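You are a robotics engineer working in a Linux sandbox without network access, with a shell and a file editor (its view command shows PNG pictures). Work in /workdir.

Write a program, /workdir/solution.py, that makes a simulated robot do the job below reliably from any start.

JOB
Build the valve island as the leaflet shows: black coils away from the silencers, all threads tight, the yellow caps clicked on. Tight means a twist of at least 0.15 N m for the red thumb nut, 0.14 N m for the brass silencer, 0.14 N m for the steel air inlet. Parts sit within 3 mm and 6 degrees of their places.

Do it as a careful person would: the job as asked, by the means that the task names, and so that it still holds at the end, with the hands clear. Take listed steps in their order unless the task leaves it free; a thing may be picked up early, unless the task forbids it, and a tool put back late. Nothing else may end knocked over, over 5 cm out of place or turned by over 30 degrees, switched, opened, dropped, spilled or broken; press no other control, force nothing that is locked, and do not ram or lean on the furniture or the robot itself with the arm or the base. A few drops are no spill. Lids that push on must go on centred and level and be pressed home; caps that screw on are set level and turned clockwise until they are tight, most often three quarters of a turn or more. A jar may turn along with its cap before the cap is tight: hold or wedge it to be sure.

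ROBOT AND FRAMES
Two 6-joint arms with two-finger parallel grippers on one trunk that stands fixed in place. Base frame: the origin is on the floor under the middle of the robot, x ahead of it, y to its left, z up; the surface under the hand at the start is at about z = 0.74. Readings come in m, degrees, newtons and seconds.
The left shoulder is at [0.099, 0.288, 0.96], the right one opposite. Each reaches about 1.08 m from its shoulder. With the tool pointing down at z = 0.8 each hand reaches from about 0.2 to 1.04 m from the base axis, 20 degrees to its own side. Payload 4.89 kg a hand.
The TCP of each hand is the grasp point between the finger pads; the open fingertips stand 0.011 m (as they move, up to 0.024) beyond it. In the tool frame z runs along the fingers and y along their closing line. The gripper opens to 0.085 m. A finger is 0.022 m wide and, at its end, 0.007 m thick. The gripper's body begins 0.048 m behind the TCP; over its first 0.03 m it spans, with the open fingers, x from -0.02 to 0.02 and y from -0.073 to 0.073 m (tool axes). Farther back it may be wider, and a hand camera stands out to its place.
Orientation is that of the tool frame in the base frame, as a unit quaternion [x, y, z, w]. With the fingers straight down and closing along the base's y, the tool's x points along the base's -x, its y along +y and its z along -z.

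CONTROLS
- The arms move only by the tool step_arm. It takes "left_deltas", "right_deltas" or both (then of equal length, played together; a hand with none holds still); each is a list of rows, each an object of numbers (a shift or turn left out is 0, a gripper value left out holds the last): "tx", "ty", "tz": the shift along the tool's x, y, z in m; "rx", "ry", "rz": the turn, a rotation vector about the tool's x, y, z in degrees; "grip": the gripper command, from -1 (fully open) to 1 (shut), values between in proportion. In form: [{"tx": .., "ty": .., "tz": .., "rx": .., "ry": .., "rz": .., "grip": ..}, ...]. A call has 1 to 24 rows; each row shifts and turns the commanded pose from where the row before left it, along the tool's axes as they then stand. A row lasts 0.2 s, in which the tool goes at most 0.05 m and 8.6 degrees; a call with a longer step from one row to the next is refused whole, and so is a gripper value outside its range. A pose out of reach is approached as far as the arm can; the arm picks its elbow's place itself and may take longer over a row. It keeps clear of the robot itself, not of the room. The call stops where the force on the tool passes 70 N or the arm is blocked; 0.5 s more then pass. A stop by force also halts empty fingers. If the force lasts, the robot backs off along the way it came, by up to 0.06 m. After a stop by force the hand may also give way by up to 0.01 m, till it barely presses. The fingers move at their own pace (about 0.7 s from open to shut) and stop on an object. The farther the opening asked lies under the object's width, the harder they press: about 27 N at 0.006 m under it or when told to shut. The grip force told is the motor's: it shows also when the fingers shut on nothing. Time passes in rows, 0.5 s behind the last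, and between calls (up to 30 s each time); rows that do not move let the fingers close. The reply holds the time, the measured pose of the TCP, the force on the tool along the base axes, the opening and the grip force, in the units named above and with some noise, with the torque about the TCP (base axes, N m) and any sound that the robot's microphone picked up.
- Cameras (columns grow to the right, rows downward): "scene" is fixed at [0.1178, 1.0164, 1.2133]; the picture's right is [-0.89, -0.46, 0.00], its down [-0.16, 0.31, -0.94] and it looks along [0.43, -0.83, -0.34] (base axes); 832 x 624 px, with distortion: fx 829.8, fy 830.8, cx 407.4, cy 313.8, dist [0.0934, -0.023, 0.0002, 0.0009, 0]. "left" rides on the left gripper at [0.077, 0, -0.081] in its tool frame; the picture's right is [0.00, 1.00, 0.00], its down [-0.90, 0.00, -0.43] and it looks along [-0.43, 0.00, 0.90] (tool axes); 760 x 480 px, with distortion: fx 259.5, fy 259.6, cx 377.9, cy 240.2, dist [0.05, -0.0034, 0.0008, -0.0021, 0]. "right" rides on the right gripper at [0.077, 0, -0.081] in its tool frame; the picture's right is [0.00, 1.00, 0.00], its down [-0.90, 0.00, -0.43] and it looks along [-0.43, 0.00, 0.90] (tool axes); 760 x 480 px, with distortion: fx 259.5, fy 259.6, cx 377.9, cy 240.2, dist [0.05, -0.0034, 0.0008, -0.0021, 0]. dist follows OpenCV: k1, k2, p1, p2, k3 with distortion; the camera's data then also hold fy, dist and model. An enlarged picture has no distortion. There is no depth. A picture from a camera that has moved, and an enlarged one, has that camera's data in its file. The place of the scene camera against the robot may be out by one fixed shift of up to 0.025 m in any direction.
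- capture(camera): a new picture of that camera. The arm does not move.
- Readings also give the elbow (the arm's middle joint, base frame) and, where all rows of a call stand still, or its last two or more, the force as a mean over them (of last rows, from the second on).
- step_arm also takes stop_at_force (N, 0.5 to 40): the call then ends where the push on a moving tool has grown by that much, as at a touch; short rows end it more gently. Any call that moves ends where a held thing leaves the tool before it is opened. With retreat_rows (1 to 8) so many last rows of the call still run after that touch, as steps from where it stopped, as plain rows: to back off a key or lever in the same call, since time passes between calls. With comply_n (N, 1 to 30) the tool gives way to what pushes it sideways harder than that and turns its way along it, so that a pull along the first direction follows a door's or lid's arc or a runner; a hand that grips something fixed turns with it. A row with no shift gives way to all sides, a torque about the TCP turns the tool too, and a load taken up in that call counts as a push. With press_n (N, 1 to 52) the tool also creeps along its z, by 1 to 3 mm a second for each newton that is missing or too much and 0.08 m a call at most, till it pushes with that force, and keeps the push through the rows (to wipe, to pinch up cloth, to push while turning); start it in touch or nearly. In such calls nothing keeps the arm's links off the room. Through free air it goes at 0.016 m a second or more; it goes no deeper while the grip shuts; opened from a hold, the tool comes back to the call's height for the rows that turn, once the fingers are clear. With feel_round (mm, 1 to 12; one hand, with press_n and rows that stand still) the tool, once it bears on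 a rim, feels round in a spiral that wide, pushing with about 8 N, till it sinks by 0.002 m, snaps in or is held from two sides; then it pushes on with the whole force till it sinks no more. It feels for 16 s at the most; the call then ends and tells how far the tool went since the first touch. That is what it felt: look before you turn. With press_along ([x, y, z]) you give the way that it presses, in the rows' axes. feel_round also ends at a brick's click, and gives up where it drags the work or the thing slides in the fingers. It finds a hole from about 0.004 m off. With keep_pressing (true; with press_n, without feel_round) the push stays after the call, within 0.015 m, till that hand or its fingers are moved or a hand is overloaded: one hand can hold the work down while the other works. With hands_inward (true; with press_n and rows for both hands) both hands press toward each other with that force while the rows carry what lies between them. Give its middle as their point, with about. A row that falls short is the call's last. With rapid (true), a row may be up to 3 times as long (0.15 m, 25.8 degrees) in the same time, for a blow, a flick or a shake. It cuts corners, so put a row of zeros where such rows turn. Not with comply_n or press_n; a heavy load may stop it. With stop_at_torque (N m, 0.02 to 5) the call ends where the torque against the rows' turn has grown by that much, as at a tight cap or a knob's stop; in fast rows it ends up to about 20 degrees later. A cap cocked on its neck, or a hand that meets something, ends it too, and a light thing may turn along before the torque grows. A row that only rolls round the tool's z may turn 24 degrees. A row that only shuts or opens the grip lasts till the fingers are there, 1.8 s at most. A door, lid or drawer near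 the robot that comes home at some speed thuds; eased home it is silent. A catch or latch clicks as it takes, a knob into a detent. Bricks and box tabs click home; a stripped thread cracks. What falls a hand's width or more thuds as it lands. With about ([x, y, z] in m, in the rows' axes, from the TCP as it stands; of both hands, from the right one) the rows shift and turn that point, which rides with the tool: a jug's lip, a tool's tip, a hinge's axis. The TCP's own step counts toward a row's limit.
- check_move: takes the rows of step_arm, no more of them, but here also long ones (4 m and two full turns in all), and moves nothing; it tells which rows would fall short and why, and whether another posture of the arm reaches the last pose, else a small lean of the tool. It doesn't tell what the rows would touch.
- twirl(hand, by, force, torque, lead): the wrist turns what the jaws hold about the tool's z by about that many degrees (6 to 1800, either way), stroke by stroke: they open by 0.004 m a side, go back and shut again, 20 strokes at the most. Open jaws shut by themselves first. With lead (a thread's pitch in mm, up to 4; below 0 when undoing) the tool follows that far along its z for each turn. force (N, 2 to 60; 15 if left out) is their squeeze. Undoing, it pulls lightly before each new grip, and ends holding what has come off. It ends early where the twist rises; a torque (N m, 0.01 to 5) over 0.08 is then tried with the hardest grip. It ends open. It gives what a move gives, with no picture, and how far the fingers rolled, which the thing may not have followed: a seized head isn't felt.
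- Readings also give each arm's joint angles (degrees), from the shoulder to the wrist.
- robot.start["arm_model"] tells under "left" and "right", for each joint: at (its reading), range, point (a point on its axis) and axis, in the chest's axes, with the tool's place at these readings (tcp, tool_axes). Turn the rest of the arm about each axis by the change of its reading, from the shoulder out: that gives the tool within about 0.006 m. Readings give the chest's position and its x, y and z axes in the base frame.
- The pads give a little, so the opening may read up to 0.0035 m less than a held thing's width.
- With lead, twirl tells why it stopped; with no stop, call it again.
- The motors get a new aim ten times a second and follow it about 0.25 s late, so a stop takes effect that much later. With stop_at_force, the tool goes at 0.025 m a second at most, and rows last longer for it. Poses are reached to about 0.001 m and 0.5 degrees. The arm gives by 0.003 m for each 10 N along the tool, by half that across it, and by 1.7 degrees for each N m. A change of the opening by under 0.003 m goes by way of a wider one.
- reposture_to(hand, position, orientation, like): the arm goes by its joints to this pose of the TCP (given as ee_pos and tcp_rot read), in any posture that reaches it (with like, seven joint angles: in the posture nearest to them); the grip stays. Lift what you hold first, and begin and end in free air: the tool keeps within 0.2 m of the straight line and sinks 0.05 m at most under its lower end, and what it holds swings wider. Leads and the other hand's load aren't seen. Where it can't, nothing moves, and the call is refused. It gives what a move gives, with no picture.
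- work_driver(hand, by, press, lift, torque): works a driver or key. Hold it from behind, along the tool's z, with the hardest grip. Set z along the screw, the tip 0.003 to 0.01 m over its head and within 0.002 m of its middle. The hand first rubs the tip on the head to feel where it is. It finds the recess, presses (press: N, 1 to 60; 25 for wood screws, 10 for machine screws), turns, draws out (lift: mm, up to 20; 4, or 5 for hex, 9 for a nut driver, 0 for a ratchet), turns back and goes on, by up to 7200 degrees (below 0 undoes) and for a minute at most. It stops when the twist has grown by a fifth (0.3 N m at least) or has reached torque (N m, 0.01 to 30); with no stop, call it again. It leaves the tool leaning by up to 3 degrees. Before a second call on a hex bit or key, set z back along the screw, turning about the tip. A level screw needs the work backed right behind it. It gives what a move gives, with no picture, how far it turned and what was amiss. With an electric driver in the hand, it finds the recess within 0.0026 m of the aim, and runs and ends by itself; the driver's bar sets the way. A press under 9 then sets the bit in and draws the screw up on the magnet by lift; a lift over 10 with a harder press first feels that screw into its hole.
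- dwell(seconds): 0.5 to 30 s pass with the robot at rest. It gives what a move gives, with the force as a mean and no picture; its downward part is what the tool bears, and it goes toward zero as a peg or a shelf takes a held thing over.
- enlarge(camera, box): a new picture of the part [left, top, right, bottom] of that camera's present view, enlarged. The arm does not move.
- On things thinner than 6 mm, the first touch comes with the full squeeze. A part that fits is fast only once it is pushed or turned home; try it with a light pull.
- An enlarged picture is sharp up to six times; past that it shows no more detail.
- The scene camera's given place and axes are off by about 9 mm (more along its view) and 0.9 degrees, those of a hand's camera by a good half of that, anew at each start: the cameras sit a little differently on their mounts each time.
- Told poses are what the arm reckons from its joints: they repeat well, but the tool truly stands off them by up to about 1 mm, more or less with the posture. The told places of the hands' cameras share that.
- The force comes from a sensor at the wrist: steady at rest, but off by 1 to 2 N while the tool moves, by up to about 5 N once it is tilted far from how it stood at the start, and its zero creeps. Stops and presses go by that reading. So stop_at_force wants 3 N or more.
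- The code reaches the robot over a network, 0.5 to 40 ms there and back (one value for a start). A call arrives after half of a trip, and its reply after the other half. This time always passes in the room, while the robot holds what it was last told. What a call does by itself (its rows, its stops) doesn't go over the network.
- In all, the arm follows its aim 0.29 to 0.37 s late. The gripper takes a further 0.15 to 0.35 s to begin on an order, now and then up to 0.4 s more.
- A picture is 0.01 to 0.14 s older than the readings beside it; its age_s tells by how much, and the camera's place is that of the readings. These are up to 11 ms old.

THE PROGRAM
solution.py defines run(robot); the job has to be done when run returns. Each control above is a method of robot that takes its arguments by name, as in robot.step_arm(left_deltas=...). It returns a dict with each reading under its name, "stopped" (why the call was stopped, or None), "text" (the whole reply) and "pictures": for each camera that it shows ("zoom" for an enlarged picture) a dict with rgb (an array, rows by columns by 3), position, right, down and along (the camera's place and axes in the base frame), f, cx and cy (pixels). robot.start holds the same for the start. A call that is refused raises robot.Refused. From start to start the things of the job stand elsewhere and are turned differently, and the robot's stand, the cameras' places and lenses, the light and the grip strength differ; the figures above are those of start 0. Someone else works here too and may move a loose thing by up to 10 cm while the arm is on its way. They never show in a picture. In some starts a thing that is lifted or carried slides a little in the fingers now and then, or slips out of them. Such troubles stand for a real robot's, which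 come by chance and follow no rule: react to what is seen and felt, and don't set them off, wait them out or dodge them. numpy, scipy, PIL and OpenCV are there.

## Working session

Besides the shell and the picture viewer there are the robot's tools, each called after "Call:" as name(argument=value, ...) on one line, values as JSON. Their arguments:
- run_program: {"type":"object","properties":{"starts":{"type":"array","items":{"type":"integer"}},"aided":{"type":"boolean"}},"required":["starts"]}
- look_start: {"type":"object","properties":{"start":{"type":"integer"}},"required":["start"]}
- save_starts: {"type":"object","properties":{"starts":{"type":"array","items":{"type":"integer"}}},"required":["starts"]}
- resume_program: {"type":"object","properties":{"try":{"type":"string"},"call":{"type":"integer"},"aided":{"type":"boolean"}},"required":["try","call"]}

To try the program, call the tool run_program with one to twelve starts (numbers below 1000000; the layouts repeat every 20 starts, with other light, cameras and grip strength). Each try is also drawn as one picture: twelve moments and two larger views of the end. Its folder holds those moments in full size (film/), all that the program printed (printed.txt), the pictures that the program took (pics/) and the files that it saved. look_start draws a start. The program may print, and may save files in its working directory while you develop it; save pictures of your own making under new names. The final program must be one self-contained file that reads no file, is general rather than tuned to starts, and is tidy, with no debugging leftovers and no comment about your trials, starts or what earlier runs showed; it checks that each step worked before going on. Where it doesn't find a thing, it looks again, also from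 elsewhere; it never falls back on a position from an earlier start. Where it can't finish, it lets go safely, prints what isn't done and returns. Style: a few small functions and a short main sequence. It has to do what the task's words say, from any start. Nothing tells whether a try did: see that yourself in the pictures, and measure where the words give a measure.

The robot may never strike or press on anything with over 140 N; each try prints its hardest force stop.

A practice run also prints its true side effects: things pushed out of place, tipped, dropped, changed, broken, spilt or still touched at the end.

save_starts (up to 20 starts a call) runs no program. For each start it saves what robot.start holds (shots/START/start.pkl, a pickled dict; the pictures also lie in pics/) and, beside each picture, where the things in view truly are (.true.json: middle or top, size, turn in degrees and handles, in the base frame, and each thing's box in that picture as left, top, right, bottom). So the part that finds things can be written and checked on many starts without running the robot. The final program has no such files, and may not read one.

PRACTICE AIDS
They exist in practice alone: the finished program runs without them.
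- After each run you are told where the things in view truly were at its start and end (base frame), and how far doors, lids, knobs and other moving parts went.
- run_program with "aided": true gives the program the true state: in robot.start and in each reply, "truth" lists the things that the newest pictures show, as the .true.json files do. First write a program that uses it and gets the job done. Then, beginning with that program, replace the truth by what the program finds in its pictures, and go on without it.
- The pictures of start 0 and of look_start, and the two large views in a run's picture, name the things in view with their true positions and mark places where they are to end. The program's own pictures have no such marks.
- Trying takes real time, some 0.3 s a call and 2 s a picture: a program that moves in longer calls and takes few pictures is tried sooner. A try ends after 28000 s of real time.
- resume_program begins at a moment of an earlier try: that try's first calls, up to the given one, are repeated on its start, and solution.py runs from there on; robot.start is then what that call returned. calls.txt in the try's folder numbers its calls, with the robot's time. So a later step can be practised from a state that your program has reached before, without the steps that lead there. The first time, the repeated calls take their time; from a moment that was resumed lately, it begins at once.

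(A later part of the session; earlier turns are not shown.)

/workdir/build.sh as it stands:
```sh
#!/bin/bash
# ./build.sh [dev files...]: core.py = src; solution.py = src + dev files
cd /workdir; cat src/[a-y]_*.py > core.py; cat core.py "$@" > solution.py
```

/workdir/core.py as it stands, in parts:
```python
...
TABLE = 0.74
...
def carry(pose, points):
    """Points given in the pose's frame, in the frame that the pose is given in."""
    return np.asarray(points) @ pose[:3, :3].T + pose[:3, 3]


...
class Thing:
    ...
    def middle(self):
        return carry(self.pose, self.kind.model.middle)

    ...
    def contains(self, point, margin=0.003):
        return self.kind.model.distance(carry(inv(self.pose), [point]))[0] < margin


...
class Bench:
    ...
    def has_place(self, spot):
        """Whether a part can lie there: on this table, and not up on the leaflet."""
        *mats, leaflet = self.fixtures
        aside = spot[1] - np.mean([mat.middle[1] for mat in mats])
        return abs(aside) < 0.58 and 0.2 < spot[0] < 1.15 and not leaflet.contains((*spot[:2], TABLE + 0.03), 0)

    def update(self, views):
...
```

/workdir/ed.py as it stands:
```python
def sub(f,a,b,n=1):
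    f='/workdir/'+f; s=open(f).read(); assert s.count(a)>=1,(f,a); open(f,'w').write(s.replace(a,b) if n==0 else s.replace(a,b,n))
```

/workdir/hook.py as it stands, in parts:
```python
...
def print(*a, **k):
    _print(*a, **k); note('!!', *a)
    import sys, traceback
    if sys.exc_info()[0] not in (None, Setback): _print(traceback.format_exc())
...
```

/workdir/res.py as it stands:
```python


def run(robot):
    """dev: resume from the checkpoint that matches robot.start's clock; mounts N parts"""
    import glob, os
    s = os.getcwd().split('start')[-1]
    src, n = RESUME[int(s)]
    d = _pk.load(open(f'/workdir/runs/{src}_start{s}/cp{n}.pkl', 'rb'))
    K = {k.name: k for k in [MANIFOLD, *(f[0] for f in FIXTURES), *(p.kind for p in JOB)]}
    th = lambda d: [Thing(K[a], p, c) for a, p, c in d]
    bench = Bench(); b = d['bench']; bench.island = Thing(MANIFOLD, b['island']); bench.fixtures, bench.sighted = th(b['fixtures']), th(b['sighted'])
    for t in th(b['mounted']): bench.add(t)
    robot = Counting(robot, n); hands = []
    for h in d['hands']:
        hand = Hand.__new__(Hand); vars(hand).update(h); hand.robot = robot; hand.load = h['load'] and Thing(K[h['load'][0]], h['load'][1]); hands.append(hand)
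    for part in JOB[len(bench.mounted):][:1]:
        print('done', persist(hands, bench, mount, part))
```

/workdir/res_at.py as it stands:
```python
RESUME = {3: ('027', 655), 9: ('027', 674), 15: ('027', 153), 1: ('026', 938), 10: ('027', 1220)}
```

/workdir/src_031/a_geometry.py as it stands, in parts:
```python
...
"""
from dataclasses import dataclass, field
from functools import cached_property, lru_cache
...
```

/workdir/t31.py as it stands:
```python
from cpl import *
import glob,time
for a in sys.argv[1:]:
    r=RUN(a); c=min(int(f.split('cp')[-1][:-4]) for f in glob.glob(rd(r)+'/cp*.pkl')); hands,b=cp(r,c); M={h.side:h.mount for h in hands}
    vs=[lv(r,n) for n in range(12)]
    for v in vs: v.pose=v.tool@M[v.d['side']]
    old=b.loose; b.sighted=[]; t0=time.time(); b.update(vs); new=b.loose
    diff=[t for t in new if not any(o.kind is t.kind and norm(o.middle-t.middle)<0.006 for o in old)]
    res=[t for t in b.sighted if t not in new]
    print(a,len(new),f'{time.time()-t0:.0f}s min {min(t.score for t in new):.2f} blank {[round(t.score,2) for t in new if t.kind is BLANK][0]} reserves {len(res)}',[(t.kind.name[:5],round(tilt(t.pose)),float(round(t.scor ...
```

```bash
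cd /workdir && cat > /tmp/e.py <<'E'
from ed import sub
sub('src/e_bench.py', '''        """Whether a part can lie there: on this table, and not up on the leaflet."""
        *mats, leaflet = self.fixtures
        aside = spot[1] - np.mean([mat.middle[1] for mat in mats])
        return abs(aside) < 0.58 and 0.2 < spot[0] < 1.15 and not leaflet.contains((*spot[:2], TABLE + 0.03), 0)
''', '''        """Whether a part can lie there: within the table's edges, measured from the gasket mat; off the leaflet."""
        mat, _, leaflet = self.fixtures
        ahead, aside, _ = carry(inv(mat.pose), spot)
        return -0.385 < ahead < 0.5 and -0.86 < aside < 0.3 and not leaflet.contains((*spot[:2], TABLE + 0.03), 0)
''')
E
python /tmp/e.py; ./build.sh; awk 'length>120' core.py
(python t31.py 32_58 32_59 32_60 32_61 32_62 32_63 25_50 25_51 25_52 25_53 > /tmp/a.txt & python t31.py 32_64 32_65 32_66 32_67 32_68 32_69 25_54 25_55 25_56 25_57 > /tmp/b.txt; wait); cat /tmp/a.txt /tmp/b.txt | cut -c1-200
```

```text
32_58 20 29s min 0.64 blank 0.7 reserves 5 [('blank', 91, 0.39), ('blank', 6, 0.38)] DIFF 
32_59 20 39s min 0.54 blank 0.77 reserves 5 [('blank', 4, 0.39), ('blank', 5, 0.39)] DIFF 
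32_60 20 24s min 0.60 blank 0.61 reserves 0 [] DIFF clamp bar [ 739.9 -318.6  751.1] t10 0.67
32_61 20 30s min 0.60 blank 0.6 reserves 5 [('blank', 92, 0.45), ('blank', 6, 0.42)] DIFF blanking block [670.2 623.5 755.2] t7 0.60
32_62 20 28s min 0.61 blank 0.68 reserves 4 [('blank', 10, 0.45), ('blank', 4, 0.45)] DIFF 
32_63 20 23s min 0.59 blank 0.62 reserves 2 [('blank', 77, 0.37), ('blank', 8, 0.35)] DIFF 
25_50 20 30s min 0.47 blank 0.69 reserves 5 [('blank', 6, 0.44), ('blank', 80, 0.41)] DIFF 
25_51 20 31s min 0.51 blank 0.67 reserves 3 [('blank', 90, 0.43), ('blank', 10, 0.4)] DIFF 
25_52 20 31s min 0.53 blank 0.62 reserves 6 [('blank', 6, 0.4), ('blank', 6, 0.36)] DIFF 
25_53 20 21s min 0.62 blank 0.69 reserves 2 [('blank', 74, 0.38), ('blank', 92, 0.37)] DIFF 
32_64 20 28s min 0.61 blank 0.69 reserves 4 [('blank', 4, 0.43), ('blank', 90, 0.39)] DIFF 
32_65 20 33s min 0.52 blank 0.64 reserves 4 [('blank', 6, 0.48), ('blank', 10, 0.45)] DIFF 
32_66 20 25s min 0.56 blank 0.69 reserves 2 [('blank', 89, 0.35), ('blank', 14, 0.35)] DIFF 
32_67 20 26s min 0.44 blank 0.71 reserves 1 [('blank', 98, 0.39)] DIFF 
32_68 20 25s min 0.57 blank 0.63 reserves 3 [('blank', 91, 0.4), ('blank', 6, 0.39)] DIFF 
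32_69 20 31s min 0.60 blank 0.72 reserves 4 [('blank', 92, 0.43), ('blank', 5, 0.4)] DIFF 
25_54 20 28s min 0.52 blank 0.7 reserves 3 [('blank', 2, 0.38), ('blank', 73, 0.37)] DIFF 
25_55 20 33s min 0.57 blank 0.61 reserves 2 [('blank', 76, 0.38), ('blank', 91, 0.35)] DIFF 
25_56 20 24s min 0.61 blank 0.71 reserves 5 [('blank', 7, 0.52), ('blank', 6, 0.51)] DIFF 
25_57 20 26s min 0.51 blank 0.69 reserves 0 [] DIFF 
```

```bash
cd /workdir && echo "RESUME = {4: ('033', 604), 13: ('033', 636)}" > res_at.py && sed -i "s/^    robot = Counting(robot, n); hands = \[\]/    bench.sighted = bench.loose; robot = Counting(robot, n); hands = []/" res.py && ./build.sh hook.py res_at.py res.py && cp -r src src_034
```

```text
(no output)
```

Call:
resume_program(try="033_start4", call=604)

```text
start 4: the program ran to its end; ended at 1322 s after 80 calls; force stops 0; side effects: none; picture: runs/034_start4/film.png
truly, at the start (base frame, m): valve manifold middle [0.613, -0.015, 0.785], turned -61.0 degrees; green gasket middle [0.665, 0.37, 0.759], turned -90.0 degrees; blue vacuum valve middle [0.59, 0.467, 0.759], turned 17.0 degrees; green gasket middle [0.665, 0.32, 0.759], turned -90.0 degrees; red blow-off valve middle [0.575, 0.268, 0.75], turned 10.0 degrees; green gasket middle [0.665, 0.27, 0.759], turned -90.0 degrees; grey blanking block middle [0.897, 0.394, 0.755], turned 45.0 degrees; green gasket middle [0.665, 0.22, 0.759], turned -90.0 degrees; blue vacuum valve middle [0.9, 0.26, 0.759], turned -10.0 degrees; green gasket middle [0.665, 0.17, 0.759], turned -90.0 degrees; red blow-off valve middle [0.843, 0.019, 0.759], turned 69.0 degrees; teal clamp bar middle [0.819, -0.364, 0.754], turned -18.0 degrees; yellow signal cap middle [0.874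, -0.067, 0.752], turned 101.0 degrees; yellow signal cap middle [0.59, -0.349, 0.749], turned -89.0 degrees; yellow signal cap middle [0.806, -0.438, 0.752], turned 128.0 degrees; yellow signal cap middle [0.81, -0.05, 0.752], turned -110.0 degrees
truly, at the end (base frame, m): valve manifold middle [0.613, -0.015, 0.785], turned -61.0 degrees; green gasket middle [0.618, 0.029, 0.77], turned -62.0 degrees; blue vacuum valve middle [0.59, 0.467, 0.759], turned 17.0 degrees; green gasket middle [0.653, -0.033, 0.77], turned 118.0 degrees; red blow-off valve middle [0.575, 0.268, 0.75], turned 10.0 degrees; green gasket middle [0.671, -0.066, 0.77], turned -61.0 degrees; grey blanking block middle [0.636, -0.002, 0.788], turned -61.0 degrees; green gasket middle [0.601, 0.06, 0.77], turned -61.0 degrees; blue vacuum valve middle [0.602, 0.061, 0.792], turned -61.0 degrees; green gasket middle [0.636, -0.002, 0.77], turned -61.0 degrees; red blow-off valve middle [0.619, 0.029, 0.792], turned -62.0 degrees; teal clamp bar middle [0.819, -0.364, 0.754], turned -18.0 degrees; yellow signal cap middle [0.874, -0.067, 0.752], turned 101.0 degrees; yellow signal cap middle [0.59, -0.349, 0.749], turned -89.0 degrees; yellow signal cap middle [0.806, -0.438, 0.752], turned 128.0 degrees; yellow signal cap middle [0.81, -0.05, 0.752], turned -110.0 degrees
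Setback: the jaws missed the blanking block.
done True
```

Call:
resume_program(try="033_start13", call=636)

```text
start 13: the program ran to its end; ended at 1462 s after 70 calls; force stops 0; side effects: none; picture: runs/035_start13/film.png
truly, at the start (base frame, m): valve manifold middle [0.654, 0.045, 0.785], turned -4.0 degrees; green gasket middle [0.715, 0.37, 0.759], turned -90.0 degrees; blue vacuum valve middle [0.537, 0.197, 0.759], turned -41.0 degrees; green gasket middle [0.715, 0.32, 0.759], turned -90.0 degrees; red blow-off valve middle [0.829, 0.186, 0.767], turned -141.0 degrees; green gasket middle [0.715, 0.27, 0.759], turned -90.0 degrees; grey blanking block middle [0.532, 0.406, 0.755], turned -139.0 degrees; green gasket middle [0.715, 0.22, 0.759], turned -90.0 degrees; blue vacuum valve middle [0.924, 0.422, 0.759], turned 17.0 degrees; green gasket middle [0.715, 0.17, 0.759], turned -90.0 degrees; red blow-off valve middle [0.829, 0.071, 0.759], turned -23.0 degrees; teal clamp bar middle [0.716, -0.405, 0.754], turned 106.0 degrees; yellow signal cap middle [0.908, 0.004, 0.752], turned 118.0 degrees; yellow signal cap middle [0.596, -0.108, 0.752], turned -52.0 degrees; yellow signal cap middle [0.71, -0.166, 0.752], turned 73.0 degrees; yellow signal cap middle [0.644, -0.206, 0.752], turned -130.0 degrees
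truly, at the end (base frame, m): valve manifold middle [0.653, 0.044, 0.785], turned -4.0 degrees; green gasket middle [0.727, 0.065, 0.77], turned 176.0 degrees; blue vacuum valve middle [0.691, 0.067, 0.792], turned -5.0 degrees; green gasket middle [0.62, 0.073, 0.77], turned 176.0 degrees; red blow-off valve middle [0.829, 0.186, 0.767], turned -141.0 degrees; green gasket middle [0.691, 0.068, 0.77], turned -4.0 degrees; grey blanking block middle [0.655, 0.07, 0.788], turned 176.0 degrees; green gasket middle [0.656, 0.07, 0.77], turned 176.0 degrees; blue vacuum valve middle [0.583, 0.075, 0.792], turned -4.0 degrees; green gasket middle [0.584, 0.075, 0.77], turned -4.0 degrees; red blow-off valve middle [0.619, 0.073, 0.792], turned -5.0 degrees; teal clamp bar middle [0.716, -0.405, 0.754], turned 106.0 degrees; yellow signal cap middle [0.908, 0.004, 0.752], turned 118.0 degrees; yellow signal cap middle [0.596, -0.108, 0.752], turned -52.0 degrees; yellow signal cap middle [0.71, -0.166, 0.752], turned 73.0 degrees; yellow signal cap middle [0.644, -0.206, 0.752], turned -130.0 degrees
done True
```

```bash
cd /workdir && ./build.sh && cmp core.py solution.py && diff -r src src_034 && echo same; wc -l solution.py; awk 'length>120' solution.py; grep -n 'open(\|pickle\|note(\|truth\|print(' solution.py; python -m pyflakes solution.py 2>&1 | head -5; python - <<'E'
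import ast,re
s=open('/workdir/solution.py').read(); t=ast.parse(s)
names=[n.name for n in ast.walk(t) if isinstance(n,(ast.FunctionDef,ast.ClassDef))]+[x.id for n in t.body if isinstance(n,ast.Assign) for tg in n.targets for x in ast.walk(tg) if isinstance(x,ast.Name)]+[a.asname or a.name for n in t.body if isinstance(n,(ast.Import,ast.ImportFrom)) for a in n.names]
print('unused:',[n for n in names if len(re.findall(r'\b'+n+r'\b',s))<2])
print('longest:',sorted(((n.end_lineno-n.lineno+1,n.name) for n in ast.walk(t) if isinstance(n,ast.FunctionDef)),reverse=True)[:5])
E
head -c 600 runs/032_start58/calls.txt; grep -c . runs/032_start58/calls.txt; grep -m2 twirl runs/032_start58/calls.txt | cut -c1-300; ls runs/032_start58 | grep -v pkl
```

```text
same
1562 solution.py
1543:            print(f"Setback: {setback}.")
1562:        print(f"Not done: {words}.")
python3.13: No module named pyflakes
unused: ['__post_init__', 'field']
longest: [(28, 'calibrate'), (25, 'choose'), (19, 'take'), (19, 'paint_match'), (18, 'refine')]
1 2.7 s step_arm
2 5.3 s step_arm
3 6.9 s step_arm
4 6.9 s enlarge
5 8.7 s step_arm
6 8.7 s enlarge
7 10.5 s step_arm
8 10.5 s enlarge
9 13.2 s step_arm
10 13.2 s enlarge
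11 15.0 s step_arm
12 15.0 s enlarge
13 16.8 s step_arm
14 16.8 s enlarge
15 19.4 s step_arm
16 21.1 s step_arm
17 21.1 s enlarge
18 22.9 s step_arm
19 22.9 s enlarge
20 24.7 s step_arm
21 24.7 s enlarge
22 27.3 s step_arm
23 27.3 s enlarge
24 29.2 s step_arm
25 29.2 s enlarge
26 31.0 s step_arm
27 31.0 s enlarge
28 33.6 s step_arm
29 45.5 s step_arm
30 45.5 s enlarge
31 50.8 s step_arm
32 50.8 s enlarge
33 55.3 s step_arm
34625
88 238.2 s twirl
91 276.8 s twirl
calls.txt
film
film.png
log.txt
notes.txt
pics
printed.txt
solution.py
```

```bash
cd /workdir && sed -i 's/^from dataclasses import dataclass, field$/from dataclasses import dataclass/' src/a_geometry.py && ./build.sh && python -c "import solution; print('imports ok')" && md5sum solution.py && cp solution.py final_candidate.py
```

```text
imports ok
ac4856c1d4c21ec24c1ce16fd35b6329  solution.py
```

Call:
run_program(starts=[110,111,112,113,114,115,116,117,118,119])

```text
start 110: the program ran to its end; ended at 1653 s after 672 calls; force stops 0; side effects: none; picture: runs/036_start110/film.png
truly, at the start (base frame, m): valve manifold middle [0.681, 0.142, 0.785], turned -92.0 degrees; green gasket middle [0.667, 0.512, 0.759], turned -89.0 degrees; blue vacuum valve middle [0.8, 0.383, 0.767], turned -169.0 degrees; green gasket middle [0.668, 0.462, 0.759], turned -89.0 degrees; red blow-off valve middle [0.858, 0.577, 0.759], turned -169.0 degrees; green gasket middle [0.668, 0.412, 0.759], turned -89.0 degrees; grey blanking block middle [0.858, 0.468, 0.76], turned -113.0 degrees; green gasket middle [0.669, 0.362, 0.759], turned -89.0 degrees; blue vacuum valve middle [0.474, 0.34, 0.759], turned -57.0 degrees; green gasket middle [0.67, 0.312, 0.759], turned -89.0 degrees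; red blow-off valve middle [0.638, 0.579, 0.759], turned 81.0 degrees; teal clamp bar middle [0.822, -0.222, 0.754], turned -176.0 degrees; yellow signal cap middle [0.862, 0.088, 0.752], turned -3.0 degrees; yellow signal cap middle [0.851, -0.125, 0.76], turned -161.0 degrees; yellow signal cap middle [0.547, -0.028, 0.752], turned -167.0 degrees; yellow signal cap middle [0.676, -0.196, 0.76], turned 78.0 degrees
truly, at the end (base frame, m): valve manifold middle [0.679, 0.142, 0.785], turned -92.0 degrees; green gasket middle [0.702, 0.07, 0.77], turned -92.0 degrees; blue vacuum valve middle [0.709, 0.213, 0.792], turned -92.0 degrees; green gasket middle [0.704, 0.105, 0.77], turned -93.0 degrees; red blow-off valve middle [0.707, 0.178, 0.792], turned -92.0 degrees; green gasket middle [0.708, 0.213, 0.77], turned -92.0 degrees; grey blanking block middle [0.706, 0.142, 0.788], turned 88.0 degrees; green gasket middle [0.705, 0.141, 0.77], turned -92.0 degrees; blue vacuum valve middle [0.704, 0.105, 0.792], turned -93.0 degrees; green gasket middle [0.707, 0.177, 0.77], turned -92.0 degrees; red blow-off valve middle [0.703, 0.069, 0.792], turned -93.0 degrees; teal clamp bar middle [0.693, 0.141, 0.809], turned -92.0 degrees; yellow signal cap middle [0.733, 0.212, 0.816], turned 4.0 degrees; yellow signal cap middle [0.727, 0.068, 0.816], turned -127.0 degrees; yellow signal cap middle [0.731, 0.177, 0.816], turned 176.0 degrees; yellow signal cap middle [0.728, 0.104, 0.816], turned 165.0 degrees

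start 111: the program ran to its end; ended at 1843 s after 710 calls; force stops 0; side effects: none; picture: runs/036_start111/film.png
truly, at the start (base frame, m): valve manifold middle [0.725, 0.023, 0.785], turned -15.0 degrees; green gasket middle [0.715, 0.37, 0.759], turned -90.0 degrees; blue vacuum valve middle [0.817, 0.284, 0.767], turned -107.0 degrees; green gasket middle [0.715, 0.32, 0.759], turned -90.0 degrees; red blow-off valve middle [0.946, 0.37, 0.759], turned -92.0 degrees; green gasket middle [0.715, 0.27, 0.759], turned -90.0 degrees; grey blanking block middle [0.735, 0.434, 0.75], turned -123.0 degrees; green gasket middle [0.715, 0.22, 0.759], turned -90.0 degrees; blue vacuum valve middle [0.88, 0.175, 0.767], turned 61.0 degrees; green gasket middle [0.715, 0.17, 0.759], turned -90.0 degrees; red blow-off valve middle [0.945, 0.292, 0.759], turned 136.0 degrees; teal clamp bar middle [0.791, -0.415, 0.746], turned -1.0 degrees; yellow signal cap middle [0.668, -0.315, 0.76], turned -66.0 degrees; yellow signal cap middle [0.802, -0.34, 0.76], turned -59.0 degrees; yellow signal cap middle [0.779, -0.265, 0.76], turned -140.0 degrees; yellow signal cap middle [0.748, -0.37, 0.76], turned 119.0 degrees
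truly, at the end (base frame, m): valve manifold middle [0.725, 0.023, 0.785], turned -15.0 degrees; green gasket middle [0.697, 0.058, 0.77], turned 165.0 degrees; blue vacuum valve middle [0.767, 0.039, 0.792], turned -15.0 degrees; green gasket middle [0.767, 0.039, 0.77], turned 165.0 degrees; red blow-off valve middle [0.697, 0.057, 0.792], turned -15.0 degrees; green gasket middle [0.732, 0.048, 0.77], turned 165.0 degrees; grey blanking block middle [0.731, 0.048, 0.788], turned -15.0 degrees; green gasket middle [0.802, 0.03, 0.77], turned -15.0 degrees; blue vacuum valve middle [0.662, 0.066, 0.792], turned -15.0 degrees; green gasket middle [0.663, 0.067, 0.77], turned -15.0 degrees; red blow-off valve middle [0.801, 0.03, 0.792], turned -15.0 degrees; teal clamp bar middle [0.729, 0.036, 0.809], turned -15.0 degrees; yellow signal cap middle [0.668, 0.09, 0.816], turned -30.0 degrees; yellow signal cap middle [0.773, 0.062, 0.816], turned 24.0 degrees; yellow signal cap middle [0.808, 0.053, 0.816], turned -117.0 degrees; yellow signal cap middle [0.703, 0.08, 0.816], turned 157.0 degrees
Setback: the gasket slipped out of the left hand.

start 112: the program ran to its end; ended at 1667 s after 647 calls; force stops 0; side effects: none; picture: runs/036_start112/film.png
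truly, at the start (base frame, m): valve manifold middle [0.645, 0.035, 0.785], turned -90.0 degrees; green gasket middle [0.615, 0.42, 0.759], turned -90.0 degrees; blue vacuum valve middle [0.472, 0.181, 0.759], turned 167.0 degrees; green gasket middle [0.615, 0.37, 0.759], turned -90.0 degrees; red blow-off valve middle [0.715, 0.315, 0.767], turned -54.0 degrees; green gasket middle [0.615, 0.32, 0.759], turned -90.0 degrees; grey blanking block middle [0.81, 0.437, 0.75], turned 18.0 degrees; green gasket middle [0.615, 0.27, 0.759], turned -90.0 degrees; blue vacuum valve middle [0.651, 0.54, 0.759], turned -6.0 degrees; green gasket middle [0.615, 0.22, 0.759], turned -90.0 degrees; red blow-off valve middle [0.5, 0.252, 0.759], turned -104.0 degrees; teal clamp bar middle [0.576, -0.26, 0.754], turned -91.0 degrees; yellow signal cap middle [0.808, -0.317, 0.76], turned 53.0 degrees; yellow signal cap middle [0.72, -0.158, 0.76], turned 8.0 degrees; yellow signal cap middle [0.811, -0.095, 0.752], turned -44.0 degrees; yellow signal cap middle [0.796, -0.011, 0.752], turned 121.0 degrees
truly, at the end (base frame, m): valve manifold middle [0.643, 0.035, 0.785], turned -90.0 degrees; green gasket middle [0.669, 0.071, 0.77], turned -90.0 degrees; blue vacuum valve middle [0.668, -0.001, 0.792], turned -91.0 degrees; green gasket middle [0.669, -0.037, 0.77], turned -90.0 degrees; red blow-off valve middle [0.67, 0.071, 0.792], turned -91.0 degrees; green gasket middle [0.669, -0.001, 0.77], turned -90.0 degrees; grey blanking block middle [0.67, 0.035, 0.788], turned 90.0 degrees; green gasket middle [0.669, 0.035, 0.77], turned -90.0 degrees; blue vacuum valve middle [0.67, 0.107, 0.792], turned -90.0 degrees; green gasket middle [0.669, 0.107, 0.77], turned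 -91.0 degrees; red blow-off valve middle [0.668, -0.037, 0.792], turned -90.0 degrees; teal clamp bar middle [0.657, 0.035, 0.809], turned 90.0 degrees; yellow signal cap middle [0.692, -0.037, 0.816], turned 108.0 degrees; yellow signal cap middle [0.694, 0.07, 0.816], turned 35.0 degrees; yellow signal cap middle [0.692, -0.002, 0.816], turned -71.0 degrees; yellow signal cap middle [0.694, 0.107, 0.816], turned 128.0 degrees

start 113: the program ran to its end; ended at 1625 s after 638 calls; force stops 0; side effects: none; picture: runs/036_start113/film.png
truly, at the start (base frame, m): valve manifold middle [0.654, 0.045, 0.785], turned -4.0 degrees; green gasket middle [0.715, 0.37, 0.759], turned -90.0 degrees; blue vacuum valve middle [0.537, 0.197, 0.759], turned -41.0 degrees; green gasket middle [0.715, 0.32, 0.759], turned -90.0 degrees; red blow-off valve middle [0.829, 0.186, 0.767], turned -141.0 degrees; green gasket middle [0.715, 0.27, 0.759], turned -90.0 degrees; grey blanking block middle [0.532, 0.406, 0.755], turned -139.0 degrees; green gasket middle [0.715, 0.22, 0.759], turned -90.0 degrees; blue vacuum valve middle [0.924, 0.422, 0.759], turned 17.0 degrees; green gasket middle [0.715, 0.17, 0.759], turned -90.0 degrees; red blow-off valve middle [0.829, 0.071, 0.759], turned -23.0 degrees; teal clamp bar middle [0.716, -0.405, 0.754], turned 106.0 degrees; yellow signal cap middle [0.908, 0.004, 0.752], turned 118.0 degrees; yellow signal cap middle [0.596, -0.108, 0.752], turned -52.0 degrees; yellow signal cap middle [0.71, -0.166, 0.752], turned 73.0 degrees; yellow signal cap middle [0.644, -0.206, 0.752], turned -130.0 degrees
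truly, at the end (base frame, m): valve manifold middle [0.653, 0.043, 0.785], turned -4.0 degrees; green gasket middle [0.727, 0.064, 0.77], turned -4.0 degrees; blue vacuum valve middle [0.583, 0.074, 0.792], turned -4.0 degrees; green gasket middle [0.655, 0.069, 0.77], turned 176.0 degrees; red blow-off valve middle [0.727, 0.064, 0.792], turned -4.0 degrees; green gasket middle [0.584, 0.074, 0.77], turned -4.0 degrees; grey blanking block middle [0.656, 0.068, 0.788], turned 176.0 degrees; green gasket middle [0.691, 0.067, 0.77], turned 176.0 degrees; blue vacuum valve middle [0.691, 0.066, 0.792], turned -5.0 degrees; green gasket middle [0.619, 0.072, 0.77], turned 176.0 degrees; red blow-off valve middle [0.619, 0.072, 0.792], turned -4.0 degrees; teal clamp bar middle [0.654, 0.057, 0.809], turned 176.0 degrees; yellow signal cap middle [0.729, 0.088, 0.816], turned -25.0 degrees; yellow signal cap middle [0.585, 0.098, 0.816], turned -36.0 degrees; yellow signal cap middle [0.621, 0.096, 0.816], turned 86.0 degrees; yellow signal cap middle [0.693, 0.09, 0.816], turned -107.0 degrees

start 114: the program ran to its end; ended at 1817 s after 711 calls; force stops 0; side effects: none; picture: runs/036_start114/film.png
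truly, at the start (base frame, m): valve manifold middle [0.732, -0.009, 0.785], turned -178.0 degrees; green gasket middle [0.715, 0.37, 0.759], turned -90.0 degrees; blue vacuum valve middle [0.844, 0.406, 0.766], turned -55.0 degrees; green gasket middle [0.715, 0.32, 0.759], turned -90.0 degrees; red blow-off valve middle [0.768, 0.478, 0.759], turned -172.0 degrees; green gasket middle [0.715, 0.27, 0.759], turned -90.0 degrees; grey blanking block middle [0.585, 0.329, 0.755], turned -17.0 degrees; green gasket middle [0.715, 0.22, 0.759], turned -90.0 degrees; blue vacuum valve middle [0.825, 0.322, 0.767], turned -74.0 degrees; green gasket middle [0.715, 0.17, 0.759], turned -90.0 degrees; red blow-off valve middle [0.905, 0.187, 0.764], turned -110.0 degrees; teal clamp bar middle [0.715, -0.429, 0.752], turned -154.0 degrees; yellow signal cap middle [0.762, -0.242, 0.76], turned -84.0 degrees; yellow signal cap middle [0.838, -0.148, 0.752], turned 119.0 degrees; yellow signal cap middle [0.908, -0.286, 0.76], turned 119.0 degrees; yellow signal cap middle [0.751, -0.34, 0.76], turned 10.0 degrees
truly, at the end (base frame, m): valve manifold middle [0.73, -0.008, 0.785], turned -178.0 degrees; green gasket middle [0.658, -0.037, 0.77], turned -178.0 degrees; blue vacuum valve middle [0.694, -0.035, 0.792], turned -178.0 degrees; green gasket middle [0.695, -0.035, 0.77], turned -178.0 degrees; red blow-off valve middle [0.766, -0.033, 0.792], turned -178.0 degrees; green gasket middle [0.73, -0.034, 0.77], turned -178.0 degrees; grey blanking block middle [0.73, -0.034, 0.788], turned 1.0 degrees; green gasket middle [0.766, -0.033, 0.77], turned -178.0 degrees; blue vacuum valve middle [0.802, -0.032, 0.792], turned -178.0 degrees; green gasket middle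 [0.803, -0.032, 0.77], turned -178.0 degrees; red blow-off valve middle [0.658, -0.036, 0.792], turned -178.0 degrees; teal clamp bar middle [0.731, -0.022, 0.809], turned -178.0 degrees; yellow signal cap middle [0.803, -0.056, 0.816], turned -67.0 degrees; yellow signal cap middle [0.659, -0.06, 0.816], turned 59.0 degrees; yellow signal cap middle [0.695, -0.059, 0.816], turned 132.0 degrees; yellow signal cap middle [0.767, -0.057, 0.816], turned 37.0 degrees
Setback: the fingers met something at the thumb nut.

start 115: the program ran to its end; ended at 1655 s after 666 calls; force stops 0; side effects: none; picture: runs/036_start115/film.png
truly, at the start (base frame, m): valve manifold middle [0.472, -0.029, 0.785], turned -99.0 degrees; green gasket middle [0.559, 0.367, 0.759], turned -93.0 degrees; blue vacuum valve middle [0.755, 0.337, 0.764], turned -98.0 degrees; green gasket middle [0.557, 0.317, 0.759], turned -93.0 degrees; red blow-off valve middle [0.697, 0.221, 0.767], turned -120.0 degrees; green gasket middle [0.554, 0.267, 0.759], turned -93.0 degrees; grey blanking block middle [0.42, 0.356, 0.755], turned 112.0 degrees; green gasket middle [0.552, 0.217, 0.759], turned -93.0 degrees; blue vacuum valve middle [0.68, 0.428, 0.759], turned 59.0 degrees; green gasket middle [0.549, 0.167, 0.759], turned -93.0 degrees; red blow-off valve middle [0.757, 0.075, 0.759], turned -92.0 degrees; teal clamp bar middle [0.624, -0.347, 0.754], turned 169.0 degrees; yellow signal cap middle [0.691, -0.076, 0.752], turned -61.0 degrees; yellow signal cap middle [0.773, -0.114, 0.752], turned -104.0 degrees; yellow signal cap middle [0.557, -0.427, 0.752], turned 21.0 degrees; yellow signal cap middle [0.651, -0.296, 0.76], turned 2.0 degrees
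truly, at the end (base frame, m): valve manifold middle [0.47, -0.028, 0.785], turned -99.0 degrees; green gasket middle [0.485, -0.104, 0.77], turned -100.0 degrees; blue vacuum valve middle [0.49, -0.068, 0.792], turned -99.0 degrees; green gasket middle [0.502, 0.003, 0.77], turned -99.0 degrees; red blow-off valve middle [0.502, 0.003, 0.792], turned -99.0 degrees; green gasket middle [0.497, -0.033, 0.77], turned -100.0 degrees; grey blanking block middle [0.497, -0.033, 0.788], turned 81.0 degrees; green gasket middle [0.508, 0.038, 0.77], turned -99.0 degrees; blue vacuum valve middle [0.508, 0.039, 0.792], turned -99.0 degrees; green gasket middle [0.49, -0.068, 0.77], turned -99.0 degrees; red blow-off valve middle [0.484, -0.103, 0.792], turned -100.0 degrees; teal clamp bar middle [0.485, -0.031, 0.809], turned -99.0 degrees; yellow signal cap middle [0.532, 0.035, 0.816], turned -41.0 degrees; yellow signal cap middle [0.526, 0.0, 0.816], turned -83.0 degrees; yellow signal cap middle [0.508, -0.107, 0.816], turned 65.0 degrees; yellow signal cap middle [0.514, -0.072, 0.816], turned 89.0 degrees
Setback: the fingers met something at the silencer.
Setback: the red valve slipped out of the left hand.

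start 116: the program ran to its end; ended at 1694 s after 662 calls; force stops 0; side effects: none; picture: runs/036_start116/film.png
truly, at the start (base frame, m): valve manifold middle [0.65, 0.143, 0.785], turned 150.0 degrees; green gasket middle [0.665, 0.52, 0.759], turned -90.0 degrees; blue vacuum valve middle [0.545, 0.474, 0.759], turned 98.0 degrees; green gasket middle [0.665, 0.47, 0.759], turned -90.0 degrees; red blow-off valve middle [0.845, 0.581, 0.759], turned 50.0 degrees; green gasket middle [0.665, 0.42, 0.759], turned -90.0 degrees; grey blanking block middle [0.752, 0.403, 0.763], turned 168.0 degrees; green gasket middle [0.665, 0.37, 0.759], turned -90.0 degrees; blue vacuum valve middle [0.828, 0.348, 0.767], turned 29.0 degrees; green gasket middle [0.665, 0.32, 0.759], turned -90.0 degrees; red blow-off valve middle [0.898, 0.461, 0.759], turned 127.0 degrees; teal clamp bar middle [0.648, -0.236, 0.754], turned 1.0 degrees; yellow signal cap middle [0.485, -0.182, 0.752], turned 4.0 degrees; yellow signal cap middle [0.575, -0.105, 0.752], turned 26.0 degrees; yellow signal cap middle [0.854, -0.057, 0.76], turned -88.0 degrees; yellow signal cap middle [0.781, -0.005, 0.749], turned -5.0 degrees
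truly, at the end (base frame, m): valve manifold middle [0.649, 0.144, 0.785], turned 150.0 degrees; green gasket middle [0.698, 0.085, 0.77], turned 150.0 degrees; blue vacuum valve middle [0.604, 0.139, 0.792], turned 150.0 degrees; green gasket middle [0.573, 0.157, 0.77], turned 150.0 degrees; red blow-off valve middle [0.573, 0.157, 0.792], turned 150.0 degrees; green gasket middle [0.667, 0.103, 0.77], turned -30.0 degrees; grey blanking block middle [0.635, 0.121, 0.788], turned 150.0 degrees; green gasket middle [0.604, 0.139, 0.77], turned -30.0 degrees; blue vacuum valve middle [0.698, 0.085, 0.792], turned 149.0 degrees; green gasket middle [0.635, 0.121, 0.77], turned -30.0 degrees; red blow-off valve middle [0.667, 0.104, 0.792], turned 150.0 degrees; teal clamp bar middle [0.641, 0.131, 0.809], turned -30.0 degrees; yellow signal cap middle [0.592, 0.118, 0.816], turned 26.0 degrees; yellow signal cap middle [0.655, 0.083, 0.816], turned 27.0 degrees; yellow signal cap middle [0.685, 0.065, 0.816], turned -68.0 degrees; yellow signal cap middle [0.561, 0.136, 0.816], turned 38.0 degrees
Setback: the jaws missed the signal cap.

start 117: the program ran to its end; ended at 1656 s after 621 calls; force stops 0; side effects: none; picture: runs/036_start117/film.png
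truly, at the start (base frame, m): valve manifold middle [0.699, 0.084, 0.785], turned -26.0 degrees; green gasket middle [0.715, 0.47, 0.759], turned -90.0 degrees; blue vacuum valve middle [0.867, 0.32, 0.767], turned -28.0 degrees; green gasket middle [0.715, 0.42, 0.759], turned -90.0 degrees; red blow-off valve middle [0.94, 0.412, 0.759], turned -143.0 degrees; green gasket middle [0.715, 0.37, 0.759], turned -90.0 degrees; grey blanking block middle [0.526, 0.486, 0.755], turned -106.0 degrees; green gasket middle [0.715, 0.32, 0.759], turned -90.0 degrees; blue vacuum valve middle [0.777, 0.346, 0.767], turned -5.0 degrees; green gasket middle [0.715, 0.27, 0.759], turned -90.0 degrees; red blow-off valve middle [0.776, 0.572, 0.759], turned 70.0 degrees; teal clamp bar middle [0.661, -0.223, 0.754], turned -100.0 degrees; yellow signal cap middle [0.715, -0.281, 0.76], turned 49.0 degrees; yellow signal cap middle [0.92, 0.072, 0.752], turned -123.0 degrees; yellow signal cap middle [0.906, -0.017, 0.752], turned 171.0 degrees; yellow signal cap middle [0.954, -0.188, 0.752], turned -141.0 degrees
truly, at the end (base frame, m): valve manifold middle [0.697, 0.083, 0.785], turned -26.0 degrees; green gasket middle [0.773, 0.075, 0.77], turned -26.0 degrees; blue vacuum valve middle [0.741, 0.091, 0.792], turned -26.0 degrees; green gasket middle [0.675, 0.122, 0.77], turned -26.0 degrees; red blow-off valve middle [0.773, 0.075, 0.792], turned -26.0 degrees; green gasket middle [0.644, 0.139, 0.77], turned -26.0 degrees; grey blanking block middle [0.708, 0.107, 0.788], turned 154.0 degrees; green gasket middle [0.741, 0.091, 0.77], turned -26.0 degrees; blue vacuum valve middle [0.643, 0.138, 0.792], turned -26.0 degrees; green gasket middle [0.708, 0.106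, 0.77], turned -26.0 degrees; red blow-off valve middle [0.676, 0.122, 0.792], turned -26.0 degrees; teal clamp bar middle [0.702, 0.096, 0.809], turned 154.0 degrees; yellow signal cap middle [0.654, 0.16, 0.816], turned 83.0 degrees; yellow signal cap middle [0.784, 0.097, 0.816], turned -121.0 degrees; yellow signal cap middle [0.686, 0.144, 0.816], turned 167.0 degrees; yellow signal cap middle [0.751, 0.113, 0.816], turned -113.0 degrees

start 118: the program ran to its end; ended at 1705 s after 690 calls; force stops 0; side effects: none; picture: runs/036_start118/film.png
truly, at the start (base frame, m): valve manifold middle [0.684, -0.006, 0.785], turned 1.0 degrees; green gasket middle [0.665, 0.32, 0.759], turned -90.0 degrees; blue vacuum valve middle [0.801, 0.266, 0.767], turned -90.0 degrees; green gasket middle [0.665, 0.27, 0.759], turned -90.0 degrees; red blow-off valve middle [0.765, 0.36, 0.765], turned 149.0 degrees; green gasket middle [0.665, 0.22, 0.759], turned -90.0 degrees; grey blanking block middle [0.663, 0.385, 0.755], turned 7.0 degrees; green gasket middle [0.665, 0.17, 0.759], turned -90.0 degrees; blue vacuum valve middle [0.797, 0.138, 0.767], turned 21.0 degrees; green gasket middle [0.665, 0.12, 0.759], turned -90.0 degrees; red blow-off valve middle [0.51, 0.219, 0.759], turned 6.0 degrees; teal clamp bar middle [0.607, -0.537, 0.746], turned 20.0 degrees; yellow signal cap middle [0.812, -0.395, 0.76], turned -55.0 degrees; yellow signal cap middle [0.695, -0.388, 0.76], turned -141.0 degrees; yellow signal cap middle [0.641, -0.186, 0.752], turned 157.0 degrees; yellow signal cap middle [0.59, -0.397, 0.752], turned 5.0 degrees
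truly, at the end (base frame, m): valve manifold middle [0.682, -0.006, 0.785], turned 1.0 degrees; green gasket middle [0.755, 0.021, 0.77], turned 1.0 degrees; blue vacuum valve middle [0.718, 0.021, 0.792], turned 1.0 degrees; green gasket middle [0.682, 0.02, 0.77], turned -179.0 degrees; red blow-off valve middle [0.754, 0.021, 0.792], turned 1.0 degrees; green gasket middle [0.61, 0.018, 0.77], turned 1.0 degrees; grey blanking block middle [0.682, 0.02, 0.788], turned 1.0 degrees; green gasket middle [0.647, 0.019, 0.77], turned 1.0 degrees; blue vacuum valve middle [0.61, 0.019, 0.792], turned 1.0 degrees; green gasket middle [0.718, 0.021, 0.77], turned -179.0 degrees; red blow-off valve middle [0.647, 0.02, 0.792], turned 1.0 degrees; teal clamp bar middle [0.682, 0.007, 0.809], turned 1.0 degrees; yellow signal cap middle [0.717, 0.045, 0.816], turned 23.0 degrees; yellow signal cap middle [0.646, 0.044, 0.816], turned -64.0 degrees; yellow signal cap middle [0.61, 0.043, 0.816], turned -175.0 degrees; yellow signal cap middle [0.754, 0.045, 0.816], turned 34.0 degrees
Setback: the jaws missed the silencer.
Setback: the fingers met something at the gasket.

start 119: the program ran to its end; ended at 1651 s after 637 calls; force stops 0; side effects: none; picture: runs/036_start119/film.png
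truly, at the start (base frame, m): valve manifold middle [0.52, 0.082, 0.785], turned -59.0 degrees; green gasket middle [0.615, 0.47, 0.759], turned -90.0 degrees; blue vacuum valve middle [0.792, 0.129, 0.759], turned -67.0 degrees; green gasket middle [0.615, 0.42, 0.759], turned -90.0 degrees; red blow-off valve middle [0.719, 0.432, 0.767], turned 127.0 degrees; green gasket middle [0.615, 0.37, 0.759], turned -90.0 degrees; grey blanking block middle [0.758, 0.522, 0.755], turned -66.0 degrees; green gasket middle [0.615, 0.32, 0.759], turned -90.0 degrees; blue vacuum valve middle [0.757, 0.306, 0.767], turned 114.0 degrees; green gasket middle [0.615, 0.27, 0.759], turned -90.0 degrees; red blow-off valve middle [0.542, 0.389, 0.759], turned 0.0 degrees; teal clamp bar middle [0.633, -0.301, 0.754], turned 17.0 degrees; yellow signal cap middle [0.573, -0.21, 0.76], turned 13.0 degrees; yellow signal cap middle [0.772, 0.074, 0.752], turned -116.0 degrees; yellow signal cap middle [0.84, -0.237, 0.752], turned 12.0 degrees; yellow signal cap middle [0.768, 0.209, 0.752], turned -59.0 degrees
truly, at the end (base frame, m): valve manifold middle [0.518, 0.081, 0.785], turned -59.0 degrees; green gasket middle [0.578, 0.033, 0.77], turned -58.0 degrees; blue vacuum valve middle [0.503, 0.156, 0.792], turned -58.0 degrees; green gasket middle [0.559, 0.064, 0.77], turned -58.0 degrees; red blow-off valve middle [0.578, 0.033, 0.792], turned -59.0 degrees; green gasket middle [0.504, 0.156, 0.77], turned -59.0 degrees; grey blanking block middle [0.54, 0.095, 0.788], turned -59.0 degrees; green gasket middle [0.54, 0.095, 0.77], turned -59.0 degrees; blue vacuum valve middle [0.559, 0.064, 0.792], turned -59.0 degrees; green gasket middle [0.522, 0.125, 0.77], turned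 -59.0 degrees; red blow-off valve middle [0.522, 0.125, 0.792], turned -58.0 degrees; teal clamp bar middle [0.531, 0.088, 0.809], turned 121.0 degrees; yellow signal cap middle [0.542, 0.137, 0.816], turned 73.0 degrees; yellow signal cap middle [0.523, 0.169, 0.816], turned -96.0 degrees; yellow signal cap middle [0.579, 0.077, 0.816], turned 37.0 degrees; yellow signal cap middle [0.598, 0.046, 0.816], turned -82.0 degrees
Setback: the thumb nut slipped out of the right hand.
```

```bash
cd /workdir; ls runs/036_start110/film | tail -4; ls runs/036_start110/pics | tail -3; python - <<'E'
import glob,cv2,numpy as np
ims=[]
for s in range(110,120):
    f=sorted(glob.glob(f'/workdir/runs/036_start{s}/film/*'))[-1]
    im=cv2.imread(f); 
    if s==110: print(f,im.shape)
E
```

```text
08_904s.png
09_1303s.png
10_1462s.png
11_1653s.png
715_zoom.png
721_zoom.json
721_zoom.png
/workdir/runs/036_start110/film/11_1653s.png (400, 640, 3)
```

View /workdir/runs/036_start114/film.png

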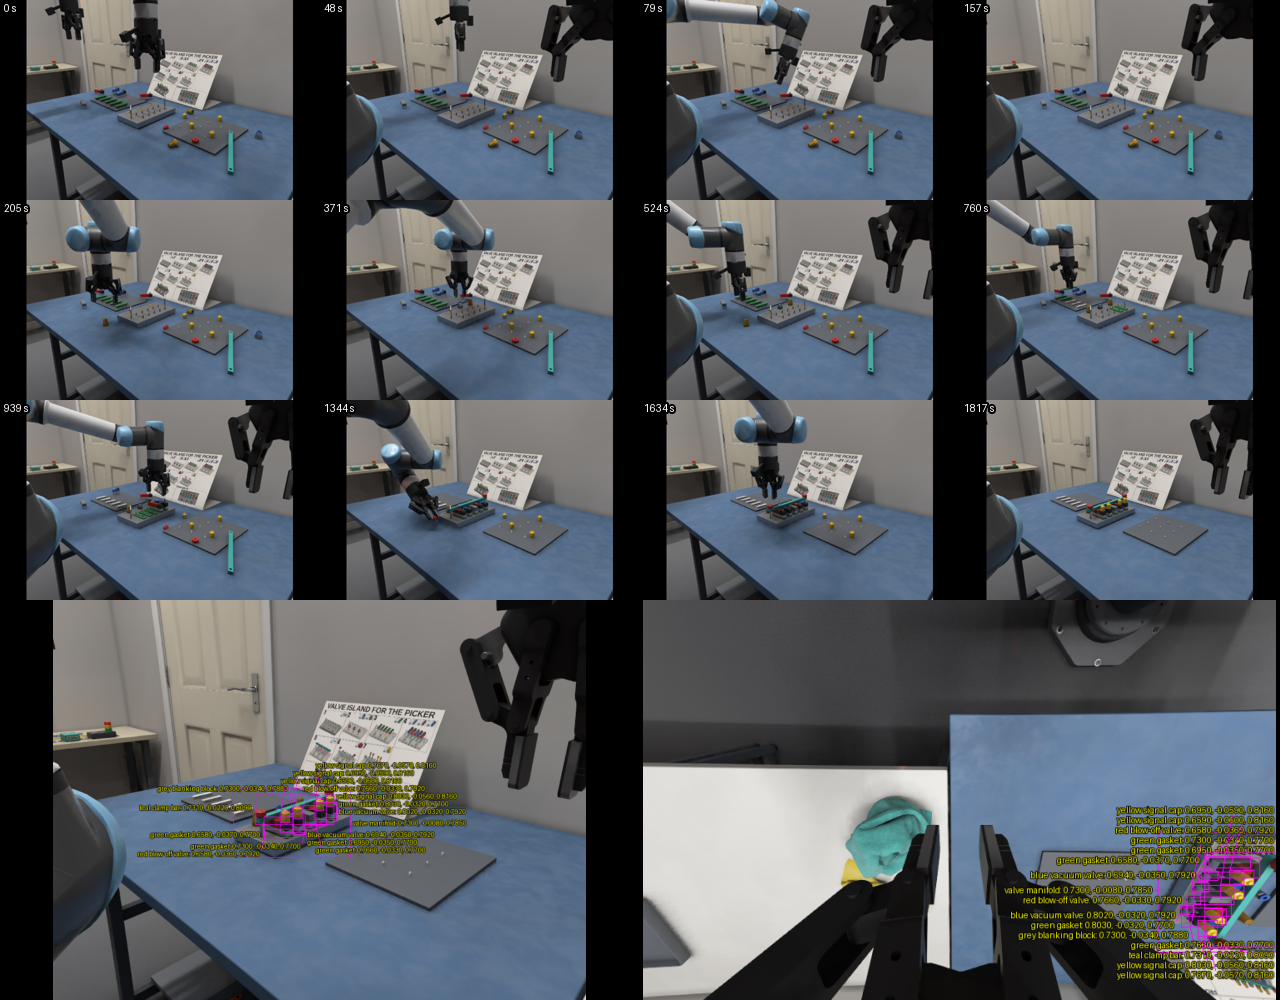

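```bash
cd /workdir && cat > t34.py <<'E'
import glob,cv2,numpy as np,sys
ims=[]
for d in sorted(glob.glob(f'/workdir/runs/{sys.argv[1]}_start*')):
    im=cv2.imread(sorted(glob.glob(d+'/film/*'))[-1]); h=cv2.cvtColor(im,cv2.COLOR_BGR2HSV).astype(int)
    m=((h[...,0]>18)&(h[...,0]<35)&(h[...,1]>150)&(h[...,2]>90)).astype(np.float32); m=cv2.GaussianBlur(m,(0,0),18); y,x=np.unravel_index(m.argmax(),m.shape)
    c=cv2.resize(cv2.getRectSubPix(im,(190,110),(float(x),float(y)+5)),None,fx=2,fy=2,interpolation=cv2.INTER_CUBIC); cv2.putText(c,d[-3:],(2,16),0,0.6,(255,255,255),2); ims.append(c)
while len(ims)%4: ims.append(ims[0]*0)
cv2.imwrite('/workdir/view/t.png',np.vstack([np.hstack(ims[i:i+4]) for i in range(0,len(ims),4)]))
E
python t34.py 036; for s in 110 111 112 113 114 115 116 117 118 119; do echo -n "$s twirls=$(grep -c twirl runs/036_start$s/calls.txt) notdone=$(grep -c 'Not done' runs/036_start$s/printed.txt); "; done; cmp solution.py runs/036_start119/solution.py && echo identical
```

```text
110 twirls=17 notdone=0; 111 twirls=17 notdone=0; 112 twirls=16 notdone=0; 113 twirls=16 notdone=0; 114 twirls=16 notdone=0; 115 twirls=17 notdone=0; 116 twirls=16 notdone=0; 117 twirls=17 notdone=0; 118 twirls=16 notdone=0; 119 twirls=16 notdone=0; identical
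```

View /workdir/view/t.png

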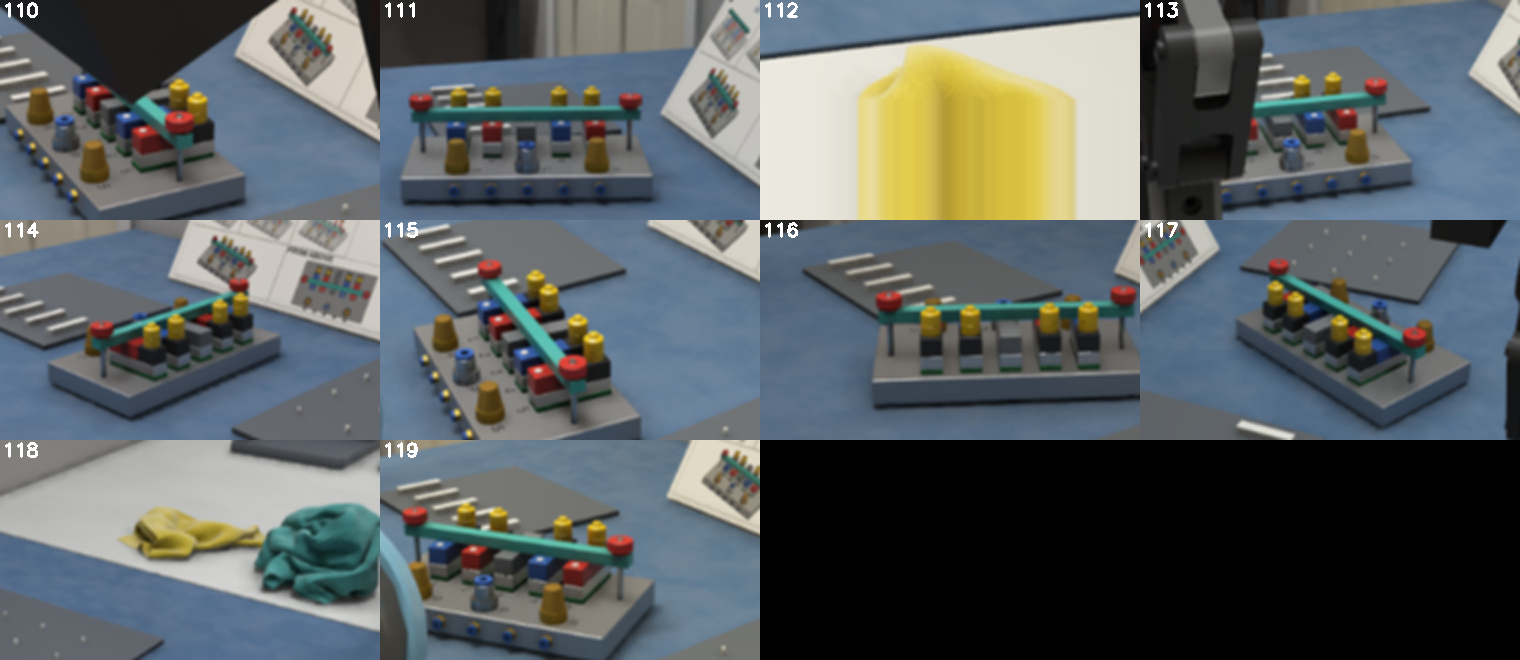

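```bash
cd /workdir && python - <<'E'
import glob,cv2,numpy as np
rows=[]
for s in (110,112,113,118):
    d=f'runs/036_start{s}'; ps=sorted(glob.glob(d+'/pics/*_zoom.png'),key=lambda f:int(f.split('/')[-1].split('_')[0]))
    fs=[sorted(glob.glob(d+'/film/*'))[-1],ps[-1],ps[-13],ps[-17]]
    r=[cv2.resize(cv2.imread(f),(360,225),interpolation=cv2.INTER_AREA) for f in fs]; cv2.putText(r[0],str(s),(2,16),0,0.6,(255,255,255),2); rows.append(np.hstack(r))
cv2.imwrite('view/t.png',np.vstack(rows))
E
```

```text
(no output)
```

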